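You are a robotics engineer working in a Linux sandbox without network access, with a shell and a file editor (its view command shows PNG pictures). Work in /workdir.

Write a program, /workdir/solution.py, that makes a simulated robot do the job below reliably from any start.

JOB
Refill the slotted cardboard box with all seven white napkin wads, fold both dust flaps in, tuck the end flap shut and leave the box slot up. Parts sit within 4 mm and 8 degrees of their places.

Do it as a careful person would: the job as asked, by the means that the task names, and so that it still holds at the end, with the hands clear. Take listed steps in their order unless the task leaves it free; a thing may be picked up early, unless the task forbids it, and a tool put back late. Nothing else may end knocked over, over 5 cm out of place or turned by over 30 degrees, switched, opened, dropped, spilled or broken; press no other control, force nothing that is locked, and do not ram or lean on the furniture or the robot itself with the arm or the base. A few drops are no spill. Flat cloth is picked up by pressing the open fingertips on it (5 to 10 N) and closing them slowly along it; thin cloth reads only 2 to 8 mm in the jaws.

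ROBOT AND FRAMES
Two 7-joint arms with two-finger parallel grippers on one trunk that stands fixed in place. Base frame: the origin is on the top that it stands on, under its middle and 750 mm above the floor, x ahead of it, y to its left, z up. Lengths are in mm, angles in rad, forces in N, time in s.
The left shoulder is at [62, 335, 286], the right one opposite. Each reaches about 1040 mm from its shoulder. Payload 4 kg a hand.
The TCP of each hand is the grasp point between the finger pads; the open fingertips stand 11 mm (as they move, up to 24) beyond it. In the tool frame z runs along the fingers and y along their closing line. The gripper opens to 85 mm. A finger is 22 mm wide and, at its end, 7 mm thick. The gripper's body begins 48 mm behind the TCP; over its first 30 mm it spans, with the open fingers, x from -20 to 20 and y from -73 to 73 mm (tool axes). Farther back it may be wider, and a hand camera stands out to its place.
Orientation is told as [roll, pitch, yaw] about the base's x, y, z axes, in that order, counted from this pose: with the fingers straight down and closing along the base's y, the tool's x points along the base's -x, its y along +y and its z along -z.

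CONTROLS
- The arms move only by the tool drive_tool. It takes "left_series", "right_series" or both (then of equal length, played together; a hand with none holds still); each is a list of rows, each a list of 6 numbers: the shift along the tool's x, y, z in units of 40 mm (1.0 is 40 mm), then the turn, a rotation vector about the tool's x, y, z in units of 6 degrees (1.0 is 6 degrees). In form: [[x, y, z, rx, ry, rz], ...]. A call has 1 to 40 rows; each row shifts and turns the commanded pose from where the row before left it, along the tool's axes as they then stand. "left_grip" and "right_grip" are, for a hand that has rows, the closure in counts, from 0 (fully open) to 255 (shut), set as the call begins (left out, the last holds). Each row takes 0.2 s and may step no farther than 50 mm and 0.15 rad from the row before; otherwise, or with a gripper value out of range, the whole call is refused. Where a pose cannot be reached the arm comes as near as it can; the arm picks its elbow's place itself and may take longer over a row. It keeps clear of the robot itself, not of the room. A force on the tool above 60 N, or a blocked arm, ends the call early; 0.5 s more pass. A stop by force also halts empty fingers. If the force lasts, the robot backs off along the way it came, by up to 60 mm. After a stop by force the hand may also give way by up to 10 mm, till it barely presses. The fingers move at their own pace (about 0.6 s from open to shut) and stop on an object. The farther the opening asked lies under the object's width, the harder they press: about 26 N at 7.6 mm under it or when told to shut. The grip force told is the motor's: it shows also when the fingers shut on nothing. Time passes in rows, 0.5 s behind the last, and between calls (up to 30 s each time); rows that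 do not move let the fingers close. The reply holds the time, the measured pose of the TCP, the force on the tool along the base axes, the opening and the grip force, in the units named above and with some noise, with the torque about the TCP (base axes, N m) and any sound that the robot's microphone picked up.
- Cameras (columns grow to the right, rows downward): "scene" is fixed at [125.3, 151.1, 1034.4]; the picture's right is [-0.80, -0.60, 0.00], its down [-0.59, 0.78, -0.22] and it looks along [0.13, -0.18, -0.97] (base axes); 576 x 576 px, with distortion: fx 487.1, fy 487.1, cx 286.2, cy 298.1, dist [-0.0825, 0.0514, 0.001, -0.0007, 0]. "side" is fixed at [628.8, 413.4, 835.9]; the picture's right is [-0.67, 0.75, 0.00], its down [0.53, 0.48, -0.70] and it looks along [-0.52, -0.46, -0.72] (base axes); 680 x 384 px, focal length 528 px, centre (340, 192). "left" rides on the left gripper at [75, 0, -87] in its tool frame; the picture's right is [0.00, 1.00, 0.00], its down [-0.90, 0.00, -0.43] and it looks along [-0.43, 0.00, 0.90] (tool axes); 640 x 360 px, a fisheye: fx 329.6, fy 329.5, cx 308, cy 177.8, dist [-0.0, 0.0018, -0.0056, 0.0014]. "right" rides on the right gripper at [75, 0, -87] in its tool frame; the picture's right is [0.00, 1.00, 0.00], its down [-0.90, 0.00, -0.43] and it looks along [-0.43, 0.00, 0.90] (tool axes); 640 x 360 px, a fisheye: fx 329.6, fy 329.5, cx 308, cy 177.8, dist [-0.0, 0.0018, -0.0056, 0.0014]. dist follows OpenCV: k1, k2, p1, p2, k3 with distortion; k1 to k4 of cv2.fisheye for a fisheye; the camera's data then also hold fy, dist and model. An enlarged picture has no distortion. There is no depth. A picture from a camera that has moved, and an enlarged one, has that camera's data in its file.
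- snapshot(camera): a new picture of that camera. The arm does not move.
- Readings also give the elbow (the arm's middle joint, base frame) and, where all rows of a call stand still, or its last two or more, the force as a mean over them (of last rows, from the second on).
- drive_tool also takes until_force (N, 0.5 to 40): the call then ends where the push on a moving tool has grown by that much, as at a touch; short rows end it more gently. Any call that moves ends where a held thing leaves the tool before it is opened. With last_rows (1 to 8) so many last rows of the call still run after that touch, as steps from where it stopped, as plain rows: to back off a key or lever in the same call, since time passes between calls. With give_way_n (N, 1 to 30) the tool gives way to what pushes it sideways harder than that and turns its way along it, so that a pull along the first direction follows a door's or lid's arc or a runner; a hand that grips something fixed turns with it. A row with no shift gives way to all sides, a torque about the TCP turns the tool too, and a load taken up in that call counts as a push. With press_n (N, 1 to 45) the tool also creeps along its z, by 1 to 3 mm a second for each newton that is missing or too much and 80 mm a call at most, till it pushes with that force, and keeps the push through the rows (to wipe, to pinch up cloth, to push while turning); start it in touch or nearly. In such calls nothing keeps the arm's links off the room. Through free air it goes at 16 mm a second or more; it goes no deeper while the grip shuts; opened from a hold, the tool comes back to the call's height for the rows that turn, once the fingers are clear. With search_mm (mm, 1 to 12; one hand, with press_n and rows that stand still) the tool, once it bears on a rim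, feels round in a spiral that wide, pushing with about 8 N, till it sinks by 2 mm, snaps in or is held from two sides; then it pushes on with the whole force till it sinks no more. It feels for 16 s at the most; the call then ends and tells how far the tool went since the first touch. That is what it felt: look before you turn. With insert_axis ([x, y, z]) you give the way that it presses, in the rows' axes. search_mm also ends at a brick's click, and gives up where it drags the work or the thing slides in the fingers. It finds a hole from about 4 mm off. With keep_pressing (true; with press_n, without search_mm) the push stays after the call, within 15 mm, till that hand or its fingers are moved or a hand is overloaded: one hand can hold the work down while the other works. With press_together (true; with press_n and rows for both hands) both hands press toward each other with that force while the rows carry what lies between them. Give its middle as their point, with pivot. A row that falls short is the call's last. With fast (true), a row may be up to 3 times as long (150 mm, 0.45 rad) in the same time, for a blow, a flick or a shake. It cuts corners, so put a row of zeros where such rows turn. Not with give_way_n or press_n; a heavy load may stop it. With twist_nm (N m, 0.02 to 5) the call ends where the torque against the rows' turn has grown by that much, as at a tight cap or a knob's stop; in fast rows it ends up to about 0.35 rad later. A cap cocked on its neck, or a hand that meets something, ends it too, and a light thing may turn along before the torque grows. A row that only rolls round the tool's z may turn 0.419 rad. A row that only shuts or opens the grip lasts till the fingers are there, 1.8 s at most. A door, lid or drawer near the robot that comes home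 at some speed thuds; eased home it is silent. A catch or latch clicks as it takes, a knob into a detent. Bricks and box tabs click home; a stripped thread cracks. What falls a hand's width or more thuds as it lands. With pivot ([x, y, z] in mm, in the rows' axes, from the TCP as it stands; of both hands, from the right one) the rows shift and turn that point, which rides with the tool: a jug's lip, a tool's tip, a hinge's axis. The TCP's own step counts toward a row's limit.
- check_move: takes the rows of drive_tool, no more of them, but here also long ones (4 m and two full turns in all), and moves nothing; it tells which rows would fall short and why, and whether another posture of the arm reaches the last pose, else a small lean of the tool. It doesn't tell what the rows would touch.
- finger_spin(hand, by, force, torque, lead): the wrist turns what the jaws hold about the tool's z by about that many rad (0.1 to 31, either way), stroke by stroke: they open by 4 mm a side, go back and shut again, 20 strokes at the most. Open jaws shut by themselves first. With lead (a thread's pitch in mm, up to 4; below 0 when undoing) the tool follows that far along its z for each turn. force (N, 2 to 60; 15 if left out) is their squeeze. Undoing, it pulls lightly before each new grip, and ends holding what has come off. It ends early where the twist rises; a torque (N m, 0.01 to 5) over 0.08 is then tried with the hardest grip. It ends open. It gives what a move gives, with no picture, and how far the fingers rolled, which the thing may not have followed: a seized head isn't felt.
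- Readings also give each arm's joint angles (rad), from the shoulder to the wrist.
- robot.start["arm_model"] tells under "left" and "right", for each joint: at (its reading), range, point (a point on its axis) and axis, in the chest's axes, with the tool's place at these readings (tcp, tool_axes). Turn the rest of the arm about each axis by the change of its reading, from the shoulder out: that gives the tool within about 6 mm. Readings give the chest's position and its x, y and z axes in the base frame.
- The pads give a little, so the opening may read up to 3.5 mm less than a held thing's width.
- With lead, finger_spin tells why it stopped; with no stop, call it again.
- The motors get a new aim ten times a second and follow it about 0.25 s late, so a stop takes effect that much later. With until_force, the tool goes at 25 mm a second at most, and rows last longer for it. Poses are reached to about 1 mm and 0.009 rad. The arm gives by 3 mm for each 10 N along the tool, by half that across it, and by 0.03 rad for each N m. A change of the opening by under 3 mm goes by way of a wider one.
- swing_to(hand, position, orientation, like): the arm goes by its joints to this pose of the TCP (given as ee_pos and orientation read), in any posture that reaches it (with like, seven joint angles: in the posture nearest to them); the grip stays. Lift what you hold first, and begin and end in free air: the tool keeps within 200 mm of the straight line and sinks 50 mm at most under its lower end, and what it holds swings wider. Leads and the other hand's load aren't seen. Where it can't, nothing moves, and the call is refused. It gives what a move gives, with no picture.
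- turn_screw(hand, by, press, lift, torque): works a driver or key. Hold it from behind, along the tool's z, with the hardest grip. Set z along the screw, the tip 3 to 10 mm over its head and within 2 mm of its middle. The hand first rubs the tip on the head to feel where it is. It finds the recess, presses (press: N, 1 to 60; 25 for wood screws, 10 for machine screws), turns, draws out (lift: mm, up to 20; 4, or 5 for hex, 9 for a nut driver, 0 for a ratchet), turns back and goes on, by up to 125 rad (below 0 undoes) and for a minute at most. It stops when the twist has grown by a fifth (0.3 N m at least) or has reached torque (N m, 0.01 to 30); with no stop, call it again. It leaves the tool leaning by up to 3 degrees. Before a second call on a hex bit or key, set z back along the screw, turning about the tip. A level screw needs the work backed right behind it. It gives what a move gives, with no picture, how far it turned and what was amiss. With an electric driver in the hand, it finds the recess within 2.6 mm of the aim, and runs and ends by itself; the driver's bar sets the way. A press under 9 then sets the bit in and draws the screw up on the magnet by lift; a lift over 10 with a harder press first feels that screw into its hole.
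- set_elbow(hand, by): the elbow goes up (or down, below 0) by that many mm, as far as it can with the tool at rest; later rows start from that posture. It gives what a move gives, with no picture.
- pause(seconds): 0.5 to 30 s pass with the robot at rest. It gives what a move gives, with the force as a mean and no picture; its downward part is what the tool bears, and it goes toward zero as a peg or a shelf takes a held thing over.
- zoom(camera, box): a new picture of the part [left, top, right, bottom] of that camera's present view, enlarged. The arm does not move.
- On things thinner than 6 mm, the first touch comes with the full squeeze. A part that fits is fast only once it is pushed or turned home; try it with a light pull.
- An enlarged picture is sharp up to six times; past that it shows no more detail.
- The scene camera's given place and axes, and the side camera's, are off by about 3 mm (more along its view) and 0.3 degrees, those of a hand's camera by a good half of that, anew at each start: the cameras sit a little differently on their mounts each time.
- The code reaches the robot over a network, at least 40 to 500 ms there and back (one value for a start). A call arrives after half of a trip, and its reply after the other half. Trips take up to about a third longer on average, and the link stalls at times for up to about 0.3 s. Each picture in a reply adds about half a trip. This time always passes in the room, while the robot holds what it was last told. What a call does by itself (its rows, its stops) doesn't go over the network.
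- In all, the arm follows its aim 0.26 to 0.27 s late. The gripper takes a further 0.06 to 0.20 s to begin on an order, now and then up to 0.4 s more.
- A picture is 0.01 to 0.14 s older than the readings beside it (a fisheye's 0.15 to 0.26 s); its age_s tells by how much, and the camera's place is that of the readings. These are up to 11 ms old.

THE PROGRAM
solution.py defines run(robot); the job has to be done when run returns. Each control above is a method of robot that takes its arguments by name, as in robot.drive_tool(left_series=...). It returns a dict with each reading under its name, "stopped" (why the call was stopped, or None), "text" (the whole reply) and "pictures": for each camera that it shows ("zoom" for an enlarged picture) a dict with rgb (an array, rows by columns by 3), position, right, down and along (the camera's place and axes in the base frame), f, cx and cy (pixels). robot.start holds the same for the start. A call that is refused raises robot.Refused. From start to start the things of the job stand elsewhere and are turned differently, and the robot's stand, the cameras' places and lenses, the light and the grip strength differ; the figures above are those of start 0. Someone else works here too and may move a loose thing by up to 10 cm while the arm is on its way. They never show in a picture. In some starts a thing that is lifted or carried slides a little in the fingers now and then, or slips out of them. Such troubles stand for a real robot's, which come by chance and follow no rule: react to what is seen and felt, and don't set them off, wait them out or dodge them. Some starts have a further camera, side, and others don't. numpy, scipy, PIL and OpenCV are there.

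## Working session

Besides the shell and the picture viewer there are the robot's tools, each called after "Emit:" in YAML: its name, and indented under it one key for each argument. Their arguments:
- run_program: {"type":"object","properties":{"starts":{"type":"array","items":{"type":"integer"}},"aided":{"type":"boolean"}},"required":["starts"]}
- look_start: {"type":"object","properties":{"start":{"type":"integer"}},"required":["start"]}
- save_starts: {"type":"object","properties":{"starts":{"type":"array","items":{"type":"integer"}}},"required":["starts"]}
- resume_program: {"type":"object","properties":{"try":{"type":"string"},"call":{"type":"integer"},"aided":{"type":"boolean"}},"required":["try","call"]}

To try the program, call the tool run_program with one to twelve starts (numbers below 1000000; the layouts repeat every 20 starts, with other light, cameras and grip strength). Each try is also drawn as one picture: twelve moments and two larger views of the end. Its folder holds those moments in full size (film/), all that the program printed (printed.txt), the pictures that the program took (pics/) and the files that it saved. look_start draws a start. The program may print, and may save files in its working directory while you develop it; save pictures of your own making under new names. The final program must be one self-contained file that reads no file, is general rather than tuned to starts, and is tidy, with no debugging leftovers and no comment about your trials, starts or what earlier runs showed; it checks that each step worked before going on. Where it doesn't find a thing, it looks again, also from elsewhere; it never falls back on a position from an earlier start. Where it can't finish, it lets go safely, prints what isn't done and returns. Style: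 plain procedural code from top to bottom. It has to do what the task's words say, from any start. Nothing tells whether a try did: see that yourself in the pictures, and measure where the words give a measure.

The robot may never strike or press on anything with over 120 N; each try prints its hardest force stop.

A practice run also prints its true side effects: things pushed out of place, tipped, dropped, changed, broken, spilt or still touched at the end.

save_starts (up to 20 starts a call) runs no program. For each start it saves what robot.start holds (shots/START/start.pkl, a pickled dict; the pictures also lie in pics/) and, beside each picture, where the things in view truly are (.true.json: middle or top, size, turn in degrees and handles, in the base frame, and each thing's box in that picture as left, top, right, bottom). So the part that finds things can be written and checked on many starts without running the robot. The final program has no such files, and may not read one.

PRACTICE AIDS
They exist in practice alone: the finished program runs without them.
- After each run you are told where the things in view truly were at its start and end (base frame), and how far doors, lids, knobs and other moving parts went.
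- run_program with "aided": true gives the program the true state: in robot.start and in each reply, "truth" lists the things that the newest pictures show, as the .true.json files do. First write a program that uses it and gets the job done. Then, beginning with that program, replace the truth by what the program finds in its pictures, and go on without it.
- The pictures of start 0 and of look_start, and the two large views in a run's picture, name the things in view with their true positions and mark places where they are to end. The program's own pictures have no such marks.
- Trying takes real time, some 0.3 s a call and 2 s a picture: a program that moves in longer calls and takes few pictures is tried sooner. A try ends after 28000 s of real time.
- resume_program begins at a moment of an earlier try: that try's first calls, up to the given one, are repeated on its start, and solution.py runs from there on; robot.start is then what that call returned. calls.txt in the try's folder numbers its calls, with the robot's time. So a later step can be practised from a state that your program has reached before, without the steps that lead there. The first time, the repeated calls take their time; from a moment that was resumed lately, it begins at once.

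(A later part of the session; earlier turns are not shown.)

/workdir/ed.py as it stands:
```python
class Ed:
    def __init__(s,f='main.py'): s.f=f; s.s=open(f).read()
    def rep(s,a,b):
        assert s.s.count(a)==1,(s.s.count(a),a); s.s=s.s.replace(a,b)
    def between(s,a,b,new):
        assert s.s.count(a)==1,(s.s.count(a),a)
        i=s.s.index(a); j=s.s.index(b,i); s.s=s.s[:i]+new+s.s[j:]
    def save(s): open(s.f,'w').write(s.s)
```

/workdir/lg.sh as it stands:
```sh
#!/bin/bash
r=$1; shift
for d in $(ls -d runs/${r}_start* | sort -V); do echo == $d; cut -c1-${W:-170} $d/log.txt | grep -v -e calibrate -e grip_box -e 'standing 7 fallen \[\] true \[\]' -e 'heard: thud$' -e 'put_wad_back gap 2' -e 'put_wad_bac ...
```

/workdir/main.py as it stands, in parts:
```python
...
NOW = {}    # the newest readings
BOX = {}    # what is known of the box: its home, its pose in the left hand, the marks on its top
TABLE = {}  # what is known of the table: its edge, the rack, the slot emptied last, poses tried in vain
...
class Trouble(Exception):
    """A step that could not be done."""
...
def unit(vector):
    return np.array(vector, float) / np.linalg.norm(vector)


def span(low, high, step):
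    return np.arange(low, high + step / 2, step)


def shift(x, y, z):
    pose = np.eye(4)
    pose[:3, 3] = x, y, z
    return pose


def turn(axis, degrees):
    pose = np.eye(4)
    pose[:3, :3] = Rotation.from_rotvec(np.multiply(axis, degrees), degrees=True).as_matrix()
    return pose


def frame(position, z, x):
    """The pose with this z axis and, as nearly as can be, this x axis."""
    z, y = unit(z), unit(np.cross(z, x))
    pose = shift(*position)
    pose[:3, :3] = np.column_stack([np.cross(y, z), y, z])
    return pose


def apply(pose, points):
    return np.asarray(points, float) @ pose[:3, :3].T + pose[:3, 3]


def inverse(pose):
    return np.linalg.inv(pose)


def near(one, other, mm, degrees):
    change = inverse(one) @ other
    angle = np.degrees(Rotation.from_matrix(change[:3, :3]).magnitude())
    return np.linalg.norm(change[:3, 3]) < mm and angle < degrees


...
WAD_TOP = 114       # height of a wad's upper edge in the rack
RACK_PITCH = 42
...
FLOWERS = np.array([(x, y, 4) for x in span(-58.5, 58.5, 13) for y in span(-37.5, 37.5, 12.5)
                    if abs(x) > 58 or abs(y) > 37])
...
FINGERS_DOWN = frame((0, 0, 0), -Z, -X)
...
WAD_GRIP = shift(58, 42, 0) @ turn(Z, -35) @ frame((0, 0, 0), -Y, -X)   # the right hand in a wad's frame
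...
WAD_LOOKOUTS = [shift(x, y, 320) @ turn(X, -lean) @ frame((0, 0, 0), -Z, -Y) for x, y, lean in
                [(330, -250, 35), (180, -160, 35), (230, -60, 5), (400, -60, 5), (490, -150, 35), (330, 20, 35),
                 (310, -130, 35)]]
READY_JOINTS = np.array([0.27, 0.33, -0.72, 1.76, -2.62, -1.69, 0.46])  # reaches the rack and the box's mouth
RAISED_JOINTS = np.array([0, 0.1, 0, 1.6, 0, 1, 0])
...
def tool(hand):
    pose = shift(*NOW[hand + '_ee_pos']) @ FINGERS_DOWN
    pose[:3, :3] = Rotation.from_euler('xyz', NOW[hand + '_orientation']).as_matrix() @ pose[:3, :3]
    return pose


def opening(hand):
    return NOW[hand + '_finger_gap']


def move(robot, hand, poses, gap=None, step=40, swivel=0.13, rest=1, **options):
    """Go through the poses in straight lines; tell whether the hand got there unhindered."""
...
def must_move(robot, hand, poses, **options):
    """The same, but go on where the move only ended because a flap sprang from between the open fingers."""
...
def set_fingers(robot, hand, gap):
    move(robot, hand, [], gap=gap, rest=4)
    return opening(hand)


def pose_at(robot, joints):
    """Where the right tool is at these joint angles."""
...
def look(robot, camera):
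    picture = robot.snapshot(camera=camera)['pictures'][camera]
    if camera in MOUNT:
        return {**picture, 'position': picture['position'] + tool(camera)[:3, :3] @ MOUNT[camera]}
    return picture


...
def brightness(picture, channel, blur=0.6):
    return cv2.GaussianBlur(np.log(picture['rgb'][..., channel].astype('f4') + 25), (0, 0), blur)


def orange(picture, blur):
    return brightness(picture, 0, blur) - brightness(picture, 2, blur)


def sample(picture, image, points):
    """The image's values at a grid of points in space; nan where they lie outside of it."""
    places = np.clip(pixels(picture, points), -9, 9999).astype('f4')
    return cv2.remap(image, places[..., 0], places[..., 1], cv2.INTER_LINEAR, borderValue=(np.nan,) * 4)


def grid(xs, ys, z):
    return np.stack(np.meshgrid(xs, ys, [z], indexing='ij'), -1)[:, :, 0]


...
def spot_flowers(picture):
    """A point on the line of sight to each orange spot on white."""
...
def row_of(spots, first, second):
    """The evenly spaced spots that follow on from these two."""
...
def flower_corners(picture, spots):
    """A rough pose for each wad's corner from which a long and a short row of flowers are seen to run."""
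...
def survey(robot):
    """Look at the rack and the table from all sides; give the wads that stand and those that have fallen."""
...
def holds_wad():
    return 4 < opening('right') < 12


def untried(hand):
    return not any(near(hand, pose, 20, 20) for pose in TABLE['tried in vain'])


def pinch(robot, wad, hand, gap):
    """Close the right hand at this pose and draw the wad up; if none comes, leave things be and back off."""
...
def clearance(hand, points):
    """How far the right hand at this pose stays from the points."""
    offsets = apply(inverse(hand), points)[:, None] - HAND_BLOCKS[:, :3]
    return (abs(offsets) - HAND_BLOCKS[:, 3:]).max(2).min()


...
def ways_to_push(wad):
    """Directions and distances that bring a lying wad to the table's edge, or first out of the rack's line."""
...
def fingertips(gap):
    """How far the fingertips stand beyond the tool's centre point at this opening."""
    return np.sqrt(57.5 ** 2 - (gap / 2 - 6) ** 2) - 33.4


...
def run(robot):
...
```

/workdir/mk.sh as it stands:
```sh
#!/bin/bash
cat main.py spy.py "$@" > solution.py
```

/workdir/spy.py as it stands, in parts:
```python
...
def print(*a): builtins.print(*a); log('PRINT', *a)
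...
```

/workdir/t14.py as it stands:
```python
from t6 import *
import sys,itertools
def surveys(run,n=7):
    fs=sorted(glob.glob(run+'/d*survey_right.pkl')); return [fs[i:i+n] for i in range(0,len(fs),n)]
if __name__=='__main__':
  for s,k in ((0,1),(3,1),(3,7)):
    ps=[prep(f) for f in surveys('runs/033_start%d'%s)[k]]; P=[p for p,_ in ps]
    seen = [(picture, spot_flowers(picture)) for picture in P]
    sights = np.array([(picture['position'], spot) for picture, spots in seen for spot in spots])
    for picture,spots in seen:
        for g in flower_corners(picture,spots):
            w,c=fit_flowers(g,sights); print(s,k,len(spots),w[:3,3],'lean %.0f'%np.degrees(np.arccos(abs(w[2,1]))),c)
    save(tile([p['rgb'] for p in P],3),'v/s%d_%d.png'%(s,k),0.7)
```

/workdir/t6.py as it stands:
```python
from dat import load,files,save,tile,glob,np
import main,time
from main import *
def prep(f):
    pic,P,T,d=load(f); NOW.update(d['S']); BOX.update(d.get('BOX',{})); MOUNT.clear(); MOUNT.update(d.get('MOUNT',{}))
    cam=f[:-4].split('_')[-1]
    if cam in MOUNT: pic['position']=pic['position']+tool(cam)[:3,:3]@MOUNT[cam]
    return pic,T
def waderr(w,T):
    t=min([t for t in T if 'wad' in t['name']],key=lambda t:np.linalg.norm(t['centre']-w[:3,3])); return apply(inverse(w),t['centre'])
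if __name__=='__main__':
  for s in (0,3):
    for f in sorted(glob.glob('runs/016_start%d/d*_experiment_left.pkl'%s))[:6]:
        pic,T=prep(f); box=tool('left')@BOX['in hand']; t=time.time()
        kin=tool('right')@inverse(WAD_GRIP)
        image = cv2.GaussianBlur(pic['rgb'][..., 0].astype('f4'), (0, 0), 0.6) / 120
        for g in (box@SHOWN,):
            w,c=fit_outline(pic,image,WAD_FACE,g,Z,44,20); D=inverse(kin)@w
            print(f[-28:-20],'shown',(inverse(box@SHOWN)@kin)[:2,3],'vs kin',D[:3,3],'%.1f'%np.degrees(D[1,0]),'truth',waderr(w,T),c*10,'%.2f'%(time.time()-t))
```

```bash
cd /workdir && python3 - <<'EOF'
from ed import Ed
e=Ed()
e.between("def swing(","def posture_for",'''def follow(robot, joints):
    """Lead the right tool along the way that it takes when the joints turn evenly to these angles."""
    way = [pose_at(robot, stop) for stop in np.linspace(NOW['right_joint angles'], joints, 30)]
    off = shift(*(tool('right') - way[0])[:3, 3])
    move(robot, 'right', [off @ pose for pose in way[1:]], step=45, swivel=0.14)


def swing(robot, joints):
    """Swing the right arm to a posture, in steps so short that it takes no detour."""
    now = np.array(NOW['right_joint angles'])
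    for stop in np.linspace(now, joints, int(np.abs(joints - now).max() / 1.1) + 2)[1:]:
        pose = pose_at(robot, stop)
        angles = Rotation.from_matrix(pose[:3, :3] @ FINGERS_DOWN[:3, :3]).as_euler('xyz')
        try:
            NOW.update(robot.swing_to(hand='right', position=pose[:3, 3].tolist(), orientation=angles.tolist(),
                                      like=stop.tolist()))
        except robot.Refused:
            follow(robot, stop)


def take_posture(robot, joints):
    """The same, but a wrist that has far to turn, or has to bend the other way, does so high above the table."""
    for _ in range(3):
        wrist = np.array(NOW['right_joint angles'][4:])
        if np.abs(wrist - joints[4:]).max() > 1.8 or wrist[1] * joints[5] < 0:
            swing(robot, np.append(RAISED_JOINTS[:4], wrist))
            follow(robot, np.append(RAISED_JOINTS[:4], joints[4:]))
        if np.abs(joints - NOW['right_joint angles'])[4:].max() <= 1.8:
            swing(robot, joints)
        if np.abs(joints - NOW['right_joint angles']).max() < 0.6:
            return
    raise Trouble('the right arm could not take up its posture')


''')
e.between("def spot_flowers","def row_of",'''def spot_flowers(picture):
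    """The line of sight (from, through) to each orange spot on white."""
    points, blue = grid(span(40, 640, 1), span(-560, 300, 1), 50), brightness(picture, 2)
    tint, shade = (np.nan_to_num(sample(picture, image, points)) for image in (orange(picture, 0.7), blue))
    around = cv2.GaussianBlur(tint, (0, 0), 6)
    peaks = cv2.GaussianBlur(tint, (0, 0), 2.2) - around
    white = cv2.GaussianBlur(shade, (0, 0), 4) > np.percentile(blue, 99) - 0.75
    white &= around < cv2.erode(around, np.ones((21, 21))) + 0.2
    spots = points[white & (peaks > 0.025) & (peaks == cv2.dilate(peaks, np.ones((5, 5))))]
    return np.reshape([(picture['position'], spot) for spot in spots], (-1, 2, 3))


''')
e.between("def flower_corners","def measure_held_wad",'''def flower_corners(sights):
    """A rough pose for each wad's corner from which a long and a short row of flowers are seen to run."""
    camera, spots, wads = frame(sights[0, 0], -Z, X), sights[:, 1], []
    for corner in spots:
        neighbours = spots[np.linalg.norm(spots - corner, axis=1).argsort()[1:4]]
        _, short, long = sorted((row_of(spots, corner, other) for other in neighbours), key=len)
        if 3 < len(short) <= 7 < len(long):
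            known = np.vstack([FLOWERS[FLOWERS[:, 1] < -37][:len(long)], FLOWERS[:len(short)]]) * [1, 1, 0]
            seen = apply(inverse(camera), long + short)
            _, spin, place = cv2.solvePnP(known, seen[:, :2] / seen[:, 2:], np.eye(3), None, flags=cv2.SOLVEPNP_IPPE)
            wads.append(camera @ shift(*place[:, 0] + 4 * unit(place[:, 0])) @ turn(np.degrees(spin[:, 0]), 1))
    return [wad for wad in wads if np.isfinite(wad).all()]


def flower_misses(wad, sights):
    """How far from the nearest flower each line of sight meets the wad's face."""
    start, through = apply(inverse(wad), sights).transpose(1, 0, 2)
    hits = start + (through - start) * (4 * np.sign(start[:, 2:]) - start[:, 2:]) / (through - start)[:, 2:]
    return (hits - FLOWERS[np.linalg.norm(hits[:, None] - FLOWERS, axis=2).argmin(1)])[:, :2]


def fit_flowers(guess, sights):
    """The pose near the guess whose flowers lie on the most lines of sight."""
    def moved(by):
        return guess @ shift(*by[:3]) @ turn(by[3:], 1)

    close = sights[np.linalg.norm(flower_misses(guess, sights), axis=1) < 25]
    if len(close) < 16:
        return guess
    return moved(least_squares(lambda by: flower_misses(moved(by), close).ravel(), np.zeros(6), loss='cauchy',
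                               max_nfev=30).x)


def spot_fallen_wads(pictures):
    """The poses of the wads that do not stand upright, from their flowers; the highest first."""
    views = [sights for sights in map(spot_flowers, pictures) if len(sights) > 10]
    fits = [fit_flowers(guess, np.vstack(views)) for sights in views for guess in flower_corners(sights)]
    counts = [[sum(np.linalg.norm(flower_misses(wad, sights), axis=1) < 2) for sights in views] for wad in fits]
    wads = []
    for wad, count in sorted(zip(fits, counts), key=lambda fit: -sum(fit[1])):
        if max(count) > 15 and all(np.linalg.norm((wad - other)[:3, 3]) > 25 for other in wads):
            wads.append(wad)
    fallen = [wad for wad in wads if abs(wad[2, 1]) < 0.97 or abs(wad[2, 3] + 53 - WAD_TOP) > 15]
    return sorted(fallen, key=lambda wad: -wad[2, 3])


''')
e.between("def pinch(","def clearance",'''def pinch(robot, wad, hand, gap):
    """Close the right hand at this pose and draw the wad up; if none comes, leave things be and back off."""
    across = wad[:3, 2] if abs(wad[2, 2]) < 0.8 else np.zeros(3)
    out, before = shift(*70 * unit(Z - across[2] * across)) @ hand, hand @ shift(0, 0, -52)
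    up = shift(0, 0, max(60, 230 - out[2, 3]))
    if move(robot, 'right', [before], gap=gap, step=20, rest=0):
        move(robot, 'right', [hand], step=5, until_force=5)
    if near(tool('right'), hand, 8, 5) and set_fingers(robot, 'right', 0) > 4:
        if move(robot, 'right', [out, up @ out], step=15) and holds_wad():
            return True
        if opening('right') > 4:
            TABLE['tried in vain'].append(hand)
            way = [out, hand] if tool('right')[2, 3] > out[2, 3] else [hand]
            move(robot, 'right', way, step=5, until_force=3)
    else:
        TABLE['tried in vain'].append(hand)
    set_fingers(robot, 'right', gap)
    must_move(robot, 'right', [tool('right') @ shift(0, 0, -40), up @ out @ shift(0, 0, -52)], step=20)
    return False


def obstacles(wad, wads):
    """Points on the table, the rack, the held box and the other wads, with those that this one may rest on."""
    things = [(np.eye(4), grid(span(TABLE['edge'] - 600, TABLE['edge'], 15), span(-750, 450, 15), 0))]
    others = [other for other in wads if other is not wad]
    if 'rack' in TABLE:
        things += [(TABLE['rack'], grid(span(-80, 80, 20), span(-150, 150, 20), 8))]
        things += [(TABLE['rack'], grid((-47, 47), span(-140, 140, 10), z)) for z in (26, 41, 56)]
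        if wad[2, 3] > WAD_TOP - 5:
            others += [TABLE['rack'] @ shift(0, k * RACK_PITCH, WAD_TOP - 53) @ turn(X, 90) for k in range(-3, 4)]
    if 'in hand' in BOX:
        box = tool('left') @ BOX['in hand']
        things += [(box, grid(span(-180, 90, 30), span(-105, 105, 30), z)) for z in (-30, 30, 90)]
    things += [(other, grid(span(-74, 74, 18.5), span(-53, 53, 21.2), z)) for other in others for z in (-4, 4)]
    return np.vstack([apply(pose, points).reshape(-1, 3) for pose, points in things])


''')
e.between("def ways_to_push","def take_wad",'''def ways_to_push(wad):
    """Directions and distances that bring a lying wad to the table's edge, or first out of the rack's line."""
    rack, to_edge = TABLE['rack'], TABLE['edge'] - 17 - wad[0, 3]
    aside, behind, _ = apply(inverse(rack), wad[:3, 3])
    ahead = -rack[:3, 1] if abs(aside) < 220 and to_edge > 70 else X
    ways = [(ahead, to_edge / ahead[0])] if abs(aside) > 120 or behind < -150 else []
    ways += [(side * rack[:3, 0], 185 - side * aside) for side in (1, -1) if side * aside > -30]
    return [(way, distance) for way, distance in ways if distance > 4]


def pushing(wad, way, distance):
    """The right hand's poses that push a wad so far that way, by one of its sides, in a curve that squares it."""
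    inward, half = max(((sign * wad[:3, k], half) for sign in (1, -1) for k, half in ((0, 74), (1, 53))),
                       key=lambda side: side[0] @ way + 0.3 * (side[1] < 60))
    path = [frame((*wad[:2, 3], 0), Z, inward)]
    x, _, z = apply(inverse(path[0]), wad[:3, 3] - half * inward)
    behind = frame((x - 11, 0, fingertips(60) + (z - 2 if z > 14 else 2.5)), -Z, X if inward[1] < 0.7 else -X)
    while (path[-1] - path[0])[:3, 3] @ way < distance - 2:
        askew = np.degrees(np.cross(path[-1][:3, 0], way)[2])
        path.append(path[-1] @ shift(4, 0, 0) @ turn(Z, np.clip(askew, -2, 2)))
    return [pose @ behind for pose in [path[0] @ shift(-8, 0, 0)] + path]


def push_wad(robot, fallen):
    """Push on, with the open fingertips, a wad that cannot be pinched where it lies."""
    for wad, poses in ((wad, pushing(wad, *way)) for wad in fallen for way in ways_to_push(wad)):
        start, points = poses[0], obstacles(wad, fallen)
        if untried(start) and clearance(start, points[points[:, 2] > 0]) > 0:
            TABLE['tried in vain'].append(start)
            if move(robot, 'right', [shift(0, 0, 200) @ start, shift(0, 0, 25) @ start], gap=60, step=25):
                move(robot, 'right', poses, step=6, until_force=4)
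            hand = shift(*(poses[-2] - poses[-1])[:3, 3]) @ tool('right')
            move(robot, 'right', [hand, frame((*hand[:2, 3], 270), hand[:3, 2], hand[:3, 0])], step=25)
            return


def in_the_way(wad):
    """Whether a standing wad sticks out of the rack on the side where the hand comes from."""
    return 'rack' in TABLE and apply(inverse(TABLE['rack']), wad[:3, 3])[0] > 40


''')
e.rep("""        wads[:] = [wad for wad in wads if untried(wad @ WAD_GRIP)]
""","""        wads[:] = sorted((wad for wad in wads if untried(wad @ WAD_GRIP)), key=in_the_way, reverse=True)
""")
e.rep("if first and 'in hand' in BOX:","if (first or any(map(in_the_way, wads))) and 'in hand' in BOX:")
e.save()
EOF
cat > t17.py <<'EOF'
from t14 import *
from multiprocessing import Pool
def one(fs):
    ps=[prep(f) for f in fs]; P=[p for p,_ in ps]; T=[t for _,tt in ps for t in (tt or []) if 'wad' in t['name']]
    fl=spot_fallen_wads(P)
    loose={tuple(np.round(t['centre']).astype(int).tolist()) for t in T if (abs(t['centre'][2]-61)>15 or abs(t['tilt']-90)>15) and (t['centre'][1]<190 or t['centre'][2]<50)}
    miss=[l for l in loose if not any(np.linalg.norm(w[:3,3]-l)<12 for w in fl)]; ghost=[w[:3,3].round() for w in fl if not any(np.linalg.norm(w[:3,3]-l)<12 for l in loose)]
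    return fs[0][5:20],len(fl),miss,ghost
if __name__=='__main__':
    S=[s for r in sorted(glob.glob('runs/035_*')) for s in surveys(r,7)]+[s for r in sorted(glob.glob('runs/033_*'))+['runs/030_start2'] for s in surveys(r,6)]
    for o in Pool(2).map(one,S):
        if o[2] or o[3]: print(*o)
EOF
python3 t17.py; ./mk.sh x4.py; python3 -c "import solution"
```

```text
035_start1/d299 0 [(489, 121, 4)] []
035_start1/d377 0 [(412, -494, 4)] []
033_start3/d170 0 [(333, -51, 60)] []
033_start4/d299 1 [(411, 110, 4)] []
033_start4/d326 1 [(411, 110, 4)] []
033_start4/d353 1 [(411, 110, 4)] []
033_start4/d380 1 [(411, 110, 4)] []
030_start2/d050 0 [(456, -206, 4)] []
030_start2/d220 1 [(456, -206, 4)] []
030_start2/d239 1 [(456, -206, 4)] []
030_start2/d315 1 [(456, -206, 4)] []
```

```bash
cd /workdir && python3 - <<'EOF'
from ed import Ed
e=Ed()
e.between("def survey(","    TABLE['edge'] = table_edge",'''def survey(robot, attempt):
    """Look at the rack and the table from all sides; give the wads that stand and those that have fallen."""
    pictures, elsewhere = [], [(0, 0, 0), (30, 30, -40), (-20, -40, -40)][attempt % 3]
    for lookout in WAD_LOOKOUTS:
        move(robot, 'right', [shift(*elsewhere) @ lookout], gap=0, rest=2)
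        pictures.append(look(robot, 'right'))
''')
e.rep("""    for _ in range(9):
        take_posture(robot, READY_JOINTS)
        wads[:], fallen = (wads, []) if wads else survey(robot)""","""    for attempt in range(9):
        take_posture(robot, READY_JOINTS)
        wads[:], fallen = (wads, []) if wads else survey(robot, attempt)""")
e.save()
EOF
./mk.sh x4.py; python3 -c "import solution"
```

```text
(no output)
```

Emit:
run_program:
  starts: [0,1,4,5]
  aided: true

```text
start 0: the program ran to its end; ended at 585 s after 301 calls; force stops 0; side effects: none; picture: runs/036_start0/film.png
truly, at the start (base frame, mm): slotted cardboard box middle [180.0, 81.0, 41.0], turned 88.0 degrees; white napkin wad middle [388.0, -145.0, 61.0], turned 92.0 degrees; white napkin wad middle [346.0, -147.0, 61.0], turned 92.0 degrees; white napkin wad middle [304.0, -148.0, 61.0], turned 92.0 degrees; white napkin wad middle [262.0, -149.0, 61.0], turned 92.0 degrees; white napkin wad middle [220.0, -156.0, 61.0], turned 91.0 degrees; white napkin wad middle [178.0, -153.0, 61.0], turned 92.0 degrees; white napkin wad middle [136.0, -152.0, 61.0], turned 92.0 degrees; wooden peg rack middle [262.0, -149.0, 28.0], turned 92.0 degrees; front dust flap middle [244.0, -27.0, 39.0], turned to 111.6 degrees (shut 0.0, open 120.0); tuck tab middle [175.0, -77.0, 47.0], turned to 41.9 degrees (shut 0.0, open 80.0)
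truly, at the end (base frame, mm): slotted cardboard box middle [180.0, 84.0, 41.0], turned 88.0 degrees; white napkin wad middle [186.0, 97.0, 6.0], turned -92.0 degrees; white napkin wad middle [172.0, 97.0, 15.0], turned -92.0 degrees; white napkin wad middle [185.0, 97.0, 23.0], turned -92.0 degrees; white napkin wad middle [178.0, 97.0, 31.0], turned -92.0 degrees; white napkin wad middle [181.0, 97.0, 40.0], turned -92.0 degrees; white napkin wad middle [188.0, 97.0, 57.0], turned 88.0 degrees; white napkin wad middle [183.0, 97.0, 48.0], turned -92.0 degrees; tuck tab middle [178.0, 2.0, 79.0], turned to 3.1 degrees (shut 0.0, open 80.0); box end flap middle [178.0, -6.0, 42.0], turned to -0.0 degrees (shut 0.0, open 90.0); front dust flap middle [221.0, -5.0, 39.0], turned to 1.5 degrees (shut 0.0, open 120.0); rear dust flap middle [134.0, -3.0, 39.0], turned to 1.5 degrees (shut 0.0, open 120.0); wooden peg rack middle [281.0, -148.0, 28.0], turned 92.0 degrees; artificial rose bunch middle [-157.0, 195.0, 129.0], turned 90.0 degrees; flower pot middle [-178.0, 172.0, 40.0], turned 102.0 degrees
truly, parts that move: front dust flap turns from 0 (shut) to 120 (open) degrees: 111.6 at the start, 1.5 to 111.7 on the way, 1.5 at the end; tuck tab turns from 0 (shut) to 80 (open) degrees: 41.9 at the start, -24.6 to 44.9 on the way, 3.1 at the end; rear dust flap turns from 0 (shut) to 120 (open) degrees: 111.7 at the start, 1.5 to 111.7 on the way, 1.5 at the end; box end flap turns from 0 (shut) to 90 (open) degrees: 60.5 at the start, -0 to 75.1 on the way, -0 at the end
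The box is filled, shut and lies slot up.

start 1: the program ran to its end; ended at 726 s after 330 calls; force stops 0; side effects: none; picture: runs/036_start1/film.png
truly, at the start (base frame, mm): slotted cardboard box middle [180.0, 80.0, 41.0], turned 88.0 degrees; white napkin wad middle [402.0, -305.0, 61.0], turned 77.0 degrees; white napkin wad middle [361.0, -296.0, 61.0], turned 77.0 degrees; white napkin wad middle [320.0, -286.0, 61.0], turned 77.0 degrees; white napkin wad middle [279.0, -277.0, 61.0], turned 77.0 degrees; white napkin wad middle [238.0, -267.0, 61.0], turned 77.0 degrees; white napkin wad middle [197.0, -257.0, 61.0], turned 77.0 degrees; white napkin wad middle [156.0, -248.0, 61.0], turned 77.0 degrees; front dust flap middle [243.0, -28.0, 39.0], turned to 111.0 degrees (shut 0.0, open 120.0); wooden peg rack middle [279.0, -277.0, 28.0], turned 77.0 degrees; tuck tab middle [174.0, -79.0, 46.0], turned to 45.0 degrees (shut 0.0, open 80.0)
truly, at the end (base frame, mm): slotted cardboard box middle [179.0, 82.0, 41.0], turned 88.0 degrees; white napkin wad middle [188.0, 95.0, 6.0], turned -92.0 degrees; white napkin wad middle [171.0, 95.0, 15.0], turned -92.0 degrees; white napkin wad middle [185.0, 95.0, 57.0], turned 88.0 degrees; white napkin wad middle [184.0, 95.0, 23.0], turned -92.0 degrees; white napkin wad middle [188.0, 95.0, 31.0], turned -92.0 degrees; white napkin wad middle [187.0, 95.0, 40.0], turned -92.0 degrees; white napkin wad middle [187.0, 95.0, 48.0], turned -92.0 degrees; tuck tab middle [176.0, 0.0, 79.0], turned to 3.1 degrees (shut 0.0, open 80.0); front dust flap middle [220.0, -7.0, 39.0], turned to 1.5 degrees (shut 0.0, open 120.0); box end flap middle [176.0, -8.0, 42.0], turned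 to -0.0 degrees (shut 0.0, open 90.0); rear dust flap middle [132.0, -5.0, 39.0], turned to 1.5 degrees (shut 0.0, open 120.0); wooden peg rack middle [281.0, -277.0, 28.0], turned 78.0 degrees; artificial rose bunch middle [-156.0, 195.0, 129.0], turned 90.0 degrees; flower pot middle [-178.0, 172.0, 40.0], turned 102.0 degrees
truly, parts that move: front dust flap turns from 0 (shut) to 120 (open) degrees: 111 at the start, -8.2 to 111 on the way, 1.5 at the end; tuck tab turns from 0 (shut) to 80 (open) degrees: 45 at the start, -20.6 to 45 on the way, 3.1 at the end; rear dust flap turns from 0 (shut) to 120 (open) degrees: 111.1 at the start, -0.3 to 111.1 on the way, 1.5 at the end; box end flap turns from 0 (shut) to 90 (open) degrees: 61.4 at the start, -0 to 75.1 on the way, -0 at the end
The box is filled, shut and lies slot up.

start 4: the program ran to its end; ended at 749 s after 423 calls; force stops 0; side effects: none; picture: runs/036_start4/film.png
truly, at the start (base frame, mm): slotted cardboard box middle [180.0, 80.0, 41.0], turned 88.0 degrees; white napkin wad middle [399.0, -204.0, 61.0], turned 89.0 degrees; white napkin wad middle [357.0, -203.0, 61.0], turned 89.0 degrees; white napkin wad middle [315.0, -203.0, 61.0], turned 89.0 degrees; white napkin wad middle [273.0, -202.0, 61.0], turned 89.0 degrees; white napkin wad middle [231.0, -201.0, 61.0], turned 89.0 degrees; white napkin wad middle [189.0, -201.0, 61.0], turned 89.0 degrees; white napkin wad middle [147.0, -200.0, 61.0], turned 89.0 degrees; front dust flap middle [243.0, -28.0, 39.0], turned to 111.0 degrees (shut 0.0, open 120.0); wooden peg rack middle [273.0, -202.0, 28.0], turned 89.0 degrees; tuck tab middle [174.0, -78.0, 46.0], turned to 45.0 degrees (shut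 0.0, open 80.0)
truly, at the end (base frame, mm): slotted cardboard box middle [179.0, 82.0, 41.0], turned 88.0 degrees; white napkin wad middle [188.0, 95.0, 6.0], turned -92.0 degrees; white napkin wad middle [188.0, 95.0, 48.0], turned 88.0 degrees; white napkin wad middle [189.0, 95.0, 15.0], turned -92.0 degrees; white napkin wad middle [486.0, -65.0, 4.0], turned 59.0 degrees; white napkin wad middle [188.0, 95.0, 23.0], turned -92.0 degrees; white napkin wad middle [188.0, 95.0, 32.0], turned -92.0 degrees; white napkin wad middle [181.0, 95.0, 40.0], turned -92.0 degrees; front dust flap middle [240.0, -26.0, 39.0], turned to 102.8 degrees (shut 0.0, open 120.0); rear dust flap middle [111.0, -21.0, 39.0], turned to 102.8 degrees (shut 0.0, open 120.0); box end flap middle [175.0, -44.0, 15.0], turned to 69.1 degrees (shut 0.0, open 90.0); tuck tab middle [173.0, -81.0, 36.0], turned to 44.9 degrees (shut 0.0, open 80.0); wooden peg rack middle [273.0, -202.0, 28.0], turned 90.0 degrees; artificial rose bunch middle [-157.0, 195.0, 129.0], turned 90.0 degrees; flower pot middle [-178.0, 172.0, 40.0], turned 102.0 degrees
truly, parts that move: front dust flap turns from 0 (shut) to 120 (open) degrees: 111 at the start, 102.8 to 111 on the way, 102.8 at the end; tuck tab turns from 0 (shut) to 80 (open) degrees: 45 at the start, 44.9 to 45 on the way, 44.9 at the end; rear dust flap turns from 0 (shut) to 120 (open) degrees: 111.1 at the start, 102.8 to 111.1 on the way, 102.8 at the end; box end flap turns from 0 (shut) to 90 (open) degrees: 61.4 at the start, 61.4 to 69.1 on the way, 69.1 at the end
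Stopped: no further wad could be taken. Not done: filling the box, folding the dust flaps, tucking the end flap, leaving the box slot up.

start 5: the program ran to its end; ended at 660 s after 353 calls; force stops 0; side effects: none; picture: runs/036_start5/film.png
truly, at the start (base frame, mm): slotted cardboard box middle [180.0, 80.0, 41.0], turned 88.0 degrees; white napkin wad middle [416.0, -255.0, 61.0], turned 89.0 degrees; white napkin wad middle [374.0, -255.0, 61.0], turned 89.0 degrees; white napkin wad middle [332.0, -255.0, 61.0], turned 89.0 degrees; white napkin wad middle [290.0, -254.0, 61.0], turned 89.0 degrees; white napkin wad middle [248.0, -254.0, 61.0], turned 89.0 degrees; white napkin wad middle [206.0, -253.0, 61.0], turned 89.0 degrees; white napkin wad middle [164.0, -253.0, 61.0], turned 89.0 degrees; front dust flap middle [243.0, -28.0, 39.0], turned to 111.0 degrees (shut 0.0, open 120.0); tuck tab middle [174.0, -79.0, 46.0], turned to 45.0 degrees (shut 0.0, open 80.0)
truly, at the end (base frame, mm): slotted cardboard box middle [183.0, 80.0, 41.0], turned 88.0 degrees; white napkin wad middle [191.0, 93.0, 6.0], turned -92.0 degrees; white napkin wad middle [187.0, 93.0, 15.0], turned -92.0 degrees; white napkin wad middle [175.0, 94.0, 23.0], turned -92.0 degrees; white napkin wad middle [186.0, 93.0, 31.0], turned -92.0 degrees; white napkin wad middle [186.0, 93.0, 40.0], turned -92.0 degrees; white napkin wad middle [179.0, 93.0, 57.0], turned -92.0 degrees; white napkin wad middle [187.0, 93.0, 48.0], turned -92.0 degrees; tuck tab middle [180.0, -2.0, 79.0], turned to 3.1 degrees (shut 0.0, open 80.0); box end flap middle [180.0, -10.0, 42.0], turned to -0.0 degrees (shut 0.0, open 90.0); front dust flap middle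 [223.0, -9.0, 39.0], turned to 1.5 degrees (shut 0.0, open 120.0); rear dust flap middle [136.0, -6.0, 39.0], turned to 1.5 degrees (shut 0.0, open 120.0); wooden peg rack middle [309.0, -254.0, 28.0], turned 90.0 degrees; artificial rose bunch middle [-156.0, 195.0, 129.0], turned 90.0 degrees; flower pot middle [-178.0, 172.0, 40.0], turned 102.0 degrees
truly, parts that move: front dust flap turns from 0 (shut) to 120 (open) degrees: 111 at the start, 1.5 to 111 on the way, 1.5 at the end; tuck tab turns from 0 (shut) to 80 (open) degrees: 45 at the start, -26.6 to 45 on the way, 3.1 at the end; rear dust flap turns from 0 (shut) to 120 (open) degrees: 111.1 at the start, 0.7 to 111.1 on the way, 1.5 at the end; box end flap turns from 0 (shut) to 90 (open) degrees: 61.4 at the start, -0 to 75.1 on the way, -0 at the end
solution.py:483: RuntimeWarning: invalid value encountered in divide
  hits = start + (through - start) * (4 * np.sign(start[:, 2:]) - start[:, 2:]) / (through - start)[:, 2:]
solution.py:483: RuntimeWarning: divide by zero encountered in divide
  hits = start + (through - start) * (4 * np.sign(start[:, 2:]) - start[:, 2:]) / (through - start)[:, 2:]
The box is filled, shut and lies slot up.
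```

```bash
cd /workdir; ./lg.sh 036
```

```text
== runs/036_start0
 79 DROPPED 0 0.69
298 DROPPED 6 1.89
319 #188 survey standing 1 fallen [[184.0, 51.0, 4.0]] true [(184, 50, 4, 145, 180)]
373 #220 survey standing 0 fallen [[185.0, 50.0, 5.0]] true [(184, 50, 4, 145, 180)]
406 #226 push_wad done
426 #242 survey standing 0 fallen [[488.0, 108.0, 3.0]] true [(486, 107, 4, 92, 180)]
455 #250 pinch True at [530.  47.   5.] dir [-0.5  0.8 -0.3] gap 8.3
468 GRIP 8 [62. 40.] 60
537 #283 end_flap_angle 45.0 bo 45 fr 17 re 17 tu 45
561 #292 seam_width 7.0 bo -0 fr 2 re 2 tu 3
585 PRINT The box is filled, shut and lies slot up.
585 END bo -0 fr 2 re 2 tu 3 - 0.9 2.0 2.9 3.9 4.9 4.9 6.0 6.9
== runs/036_start1
 66 #38 survey standing 6 fallen [[332.0, -286.0, 110.0]] true []
104 #49 pinch False at [ 315. -345.  118.] dir [ 0.1  0.9 -0.4] gap 41.5
160 DROPPED 0 0.72
250 DROPPED 2 2.55
277 #146 survey standing 5 fallen [[274.0, 101.0, 6.0]] true [(273, 102, 4, 111, 180)]
501 #250 survey standing 0 fallen [[274.0, 101.0, 6.0]] true [(273, 102, 4, 111, 180)]
531 #255 push_wad done
554 #271 survey standing 0 fallen [[484.0, 110.0, 6.0]] true [(482, 111, 4, 90, 180)]
585 #279 pinch True at [530.  38.   8.] dir [-0.5  0.8 -0.3] gap 8.3
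598 GRIP 8 [72.4 46. ] 60
664 #308 fold_dust_flaps r [251. 190. 202.] F [-1.1  0.8  0.2] gap 80.2   heard: thud, thud
673 #312 end_flap_angle 45.0 bo 44 fr 16 re 16 tu 45
699 #321 seam_width 8.5 bo -0 fr 2 re 2 tu 3
725 PRINT The box is filled, shut and lies slot up.
725 END bo -0 fr 2 re 2 tu 3 - 1.3 1.3 2.3 3.2 4.2 5.3 6.2 7.2
== runs/036_start4
113 DROPPED 1 1.66
135 #82 survey standing 5 fallen [[271.0, 9.0, 4.0]] true [(271, 10, 4, 143, 180)]
193 DROPPED 3 2.19
215 #129 survey standing 3 fallen [[383.0, -21.0, 10.0], [271.0, 9.0, 4.0]] true [(271, 10, 4, 143, 180), (383, -20, 9, 55, 174)]
346 #197 survey standing 0 fallen [[383.0, -21.0, 10.0], [271.0, 9.0, 4.0]] true [(271, 10, 4, 143, 180), (383, -20, 9, 55, 174)]
367 #201 push_wad done
389 #217 survey standing 0 fallen [[271.0, 9.0, 5.0], [404.0, -30.0, 5.0]] true [(271, 10, 4, 143, 180), (405, -29, 4, 66, 180)]
415 #222 push_wad done
436 #238 survey standing 0 fallen [[450.0, -47.0, 6.0], [473.0, 120.0, 6.0]] true [(473, 122, 4, 109, 180), (451, -44, 4, 39, 180)]
467 #246 pinch True at [531.  76.   9.] dir [-0.3  0.8 -0.6] gap 8.6
484 GRIP 7 [62. 40.] 90
494 #257 measure_held_wad off [-9.   0.3] -0.2 err [0.4 0.7 0.1] yaw 0.6 777654063020202
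529 #280 survey standing 0 fallen [[451.0, -46.0, 5.0]] true [(451, -44, 4, 39, 180)]
548 #284 push_wad done
568 #300 survey standing 0 fallen [[486.0, -67.0, 4.0]] true [(486, -65, 4, 59, 180)]
572 #301 push_wad done
591 #316 survey standing 0 fallen [[486.0, -67.0, 4.0]] true [(486, -65, 4, 59, 180)]
596 #317 push_wad done
614 #332 survey standing 0 fallen [[486.0, -67.0, 4.0]] true [(486, -65, 4, 59, 180)]
618 #333 push_wad done
636 #348 survey standing 0 fallen [[486.0, -67.0, 5.0]] true [(486, -65, 4, 59, 180)]
640 #349 push_wad done
659 #364 survey standing 0 fallen [[486.0, -66.0, 4.0]] true [(486, -65, 4, 59, 180)]
663 #365 push_wad done
681 #380 survey standing 0 fallen [[486.0, -66.0, 5.0]] true [(486, -65, 4, 59, 180)]
685 #381 push_wad done
704 #396 survey standing 0 fallen [[486.0, -67.0, 5.0]] true [(486, -65, 4, 59, 180)]
709 #397 push_wad done
727 #412 survey standing 0 fallen [[486.0, -66.0, 4.0]] true [(486, -65, 4, 59, 180)]
731 #413 push_wad done
731 PRINT Stopped: no further wad could be taken. Not done: filling the box, folding the dust flaps, tucking the end flap, leaving the box slot up.
731 FAILED ['fill_box', 'take_wad']
749 END bo 69 fr 103 re 103 tu 45 1.0 1.0 2.0 2.0 3.1 4.0 5.0 6.0
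== runs/036_start5
 20 #17 hold_box_up l [332. 287. 102.] F [-0.1 -0.7 -0.1] gap 0.1  stopped in row 22 (left hand): the held thing left the tool; the commanded pose is now the measured one
274 DROPPED 5 2.42
296 #166 survey standing 1 fallen [[310.0, 76.0, 6.0]] true [(308, 76, 4, 71, 180)]
319 #177 measure_held_wad off [  4.7 -21. ] 9.5 err [0.8 1.4 0.2] yaw 1.2 003666505040400
361 #202 survey standing 0 fallen [[310.0, 76.0, 6.0]] true [(308, 76, 4, 71, 180)]
386 #207 push_wad done
407 #223 survey standing 1 fallen [[487.0, 74.0, 6.0]] true [(485, 73, 4, 90, 180)]
413 #226 measure_wad None [ 0.4  0.1 -0.2  0.   4.7  0. ]
430 #241 survey standing 0 fallen [[488.0, 73.0, 6.0]] true [(485, 73, 4, 90, 180)]
459 #249 pinch True at [534.   1.   8.] dir [-0.5  0.8 -0.3] gap 8.4
476 GRIP 7 [72.4 46. ] 60
482 DROPPED 7 1.19
500 #277 survey standing 0 fallen [] true [(323, -447, 53, 89, 90)]
500 #277 push_wad done
519 #292 survey standing 2 fallen [] true [(323, -447, 53, 89, 90)]
526 #295 measure_wad None [ 0.1  0.2  0.2 -0.   4.5  0.1]
530 #297 measure_wad [ 326. -445.] err [-1.6 -8.  -2.6] yaw -0.5 [ 3.9 10.6  3.6  5.2  8.   0. ]
531 #299 measure_wad [ 325. -447.] err [-0.3 -8.  -2.1] yaw -0.8 [ 3.9 13.3  3.8  7.8 10.4 -0.1]
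553 #310 measure_held_wad off [-1.3 -8.5] -0.7 err [-0.   0.8  0.1] yaw 0.4 678775303030202
611 #334 end_flap_angle 45.0 bo 44 fr 16 re 16 tu 45
625 #339 push_tab_in r [255. 193. 216.] F [ 0.  -0.2  0.7] gap 20.3  stopped in row 6 (right hand): the held thing left the tool; the commanded pose is now the measured o
636 #344 seam_width 7.5 bo -0 fr 2 re 2 tu 3
660 PRINT The box is filled, shut and lies slot up.
660 END bo -0 fr 2 re 2 tu 3 1.0 2.0 2.9 4.0 5.0 5.0 6.0 6.0 7.0
```

```bash
cd /workdir && cat > t16.py <<'EOF'
from t14 import *
from multiprocessing import Pool
def one(fs):
    ps=[prep(f) for f in fs]; P=[p for p,_ in ps]; T=[t for _,tt in ps for t in (tt or []) if 'wad' in t['name']]
    V=[(p,s) for p,s in ((p,spot_flowers(p)) for p in P) if len(s)>10]; views=[s for _,s in V]; out=[]
    for sights in views:
        for g in flower_corners(sights):
            w=fit_flowers(g,np.vstack(views))
            per=[int(sum(np.linalg.norm(flower_misses(w,s),axis=1)<2)) for s in views]
            if max(per)>11 and (abs(w[2,1])<0.97 or abs(w[2,3]-61)>15):
                d=min(np.linalg.norm(t['centre']-w[:3,3]) for t in T)
                s=views[int(np.argmax(per))]
                st,th=apply(inverse(w),s).transpose(1,0,2); h=st+(th-st)*(4*np.sign(st[:,2:])-st[:,2:])/(th-st)[:,2:]
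                inner=int(((abs(h[:,0])<50)&(abs(h[:,1])<29)).sum())
                out.append((fs[0][5:20],w[:3,3].round().tolist(),round(d),max(per),sum(per),inner))
    return out
if __name__=='__main__':
    S=[s for r in sorted(glob.glob('runs/03[56]_*')) for s in surveys(r,7)]+[s for r in sorted(glob.glob('runs/033_*'))+['runs/030_start2','runs/028_start2'] for s in surveys(r,6)]
    R=[o for r in Pool(2).map(one,S) for o in r]
    good=np.array([o[2:] for o in R if o[2]<8],float); print(len(S),len(good),'max',np.percentile(good[:,1],[0,2,10,50]),'inner',np.percentile(good[:,3],[50,90,98,100]))
    seen=set()
    for o in R:
        k=(o[0][:10],tuple(np.round(np.array(o[1])/15)))
        if (o[2]>=8 or o[3]<20 or o[5]>1) and k not in seen: print(*o); seen.add(k)
EOF
python3 t16.py 2>&1 | grep -v -e Warn -e 'hits ='
```

```text
112 528 max [18.  21.  27.7 30. ] inner [0.  0.  4.9 6. ]
035_start0/d027 [343.0, -137.0, 122.0] 62 13 17 2
035_start0/d233 [396.0, 150.0, 42.0] 47 13 15 3
035_start0/d252 [398.0, 154.0, 41.0] 44 13 15 3
035_start1/d252 [488.0, 117.0, 7.0] 4 24 57 2
035_start3/d053 [244.0, -176.0, 115.0] 54 13 36 0
035_start4/d096 [181.0, -202.0, 118.0] 58 12 42 4
036_start1/d026 [332.0, -286.0, 110.0] 50 16 19 2
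033_start0/d053 [365.0, -139.0, 98.0] 2 22 50 3
033_start1/d094 [301.0, -265.0, 90.0] 36 12 13 1
033_start3/d026 [334.0, -187.0, 117.0] 57 12 17 2
033_start4/d134 [276.0, 5.0, 5.0] 2 21 41 6
033_start4/d272 [411.0, 108.0, 5.0] 2 18 24 6
030_start2/d145 [455.0, -207.0, 20.0] 16 15 42 0
028_start2/d061 [330.0, -205.0, 83.0] 8 30 42 0
```

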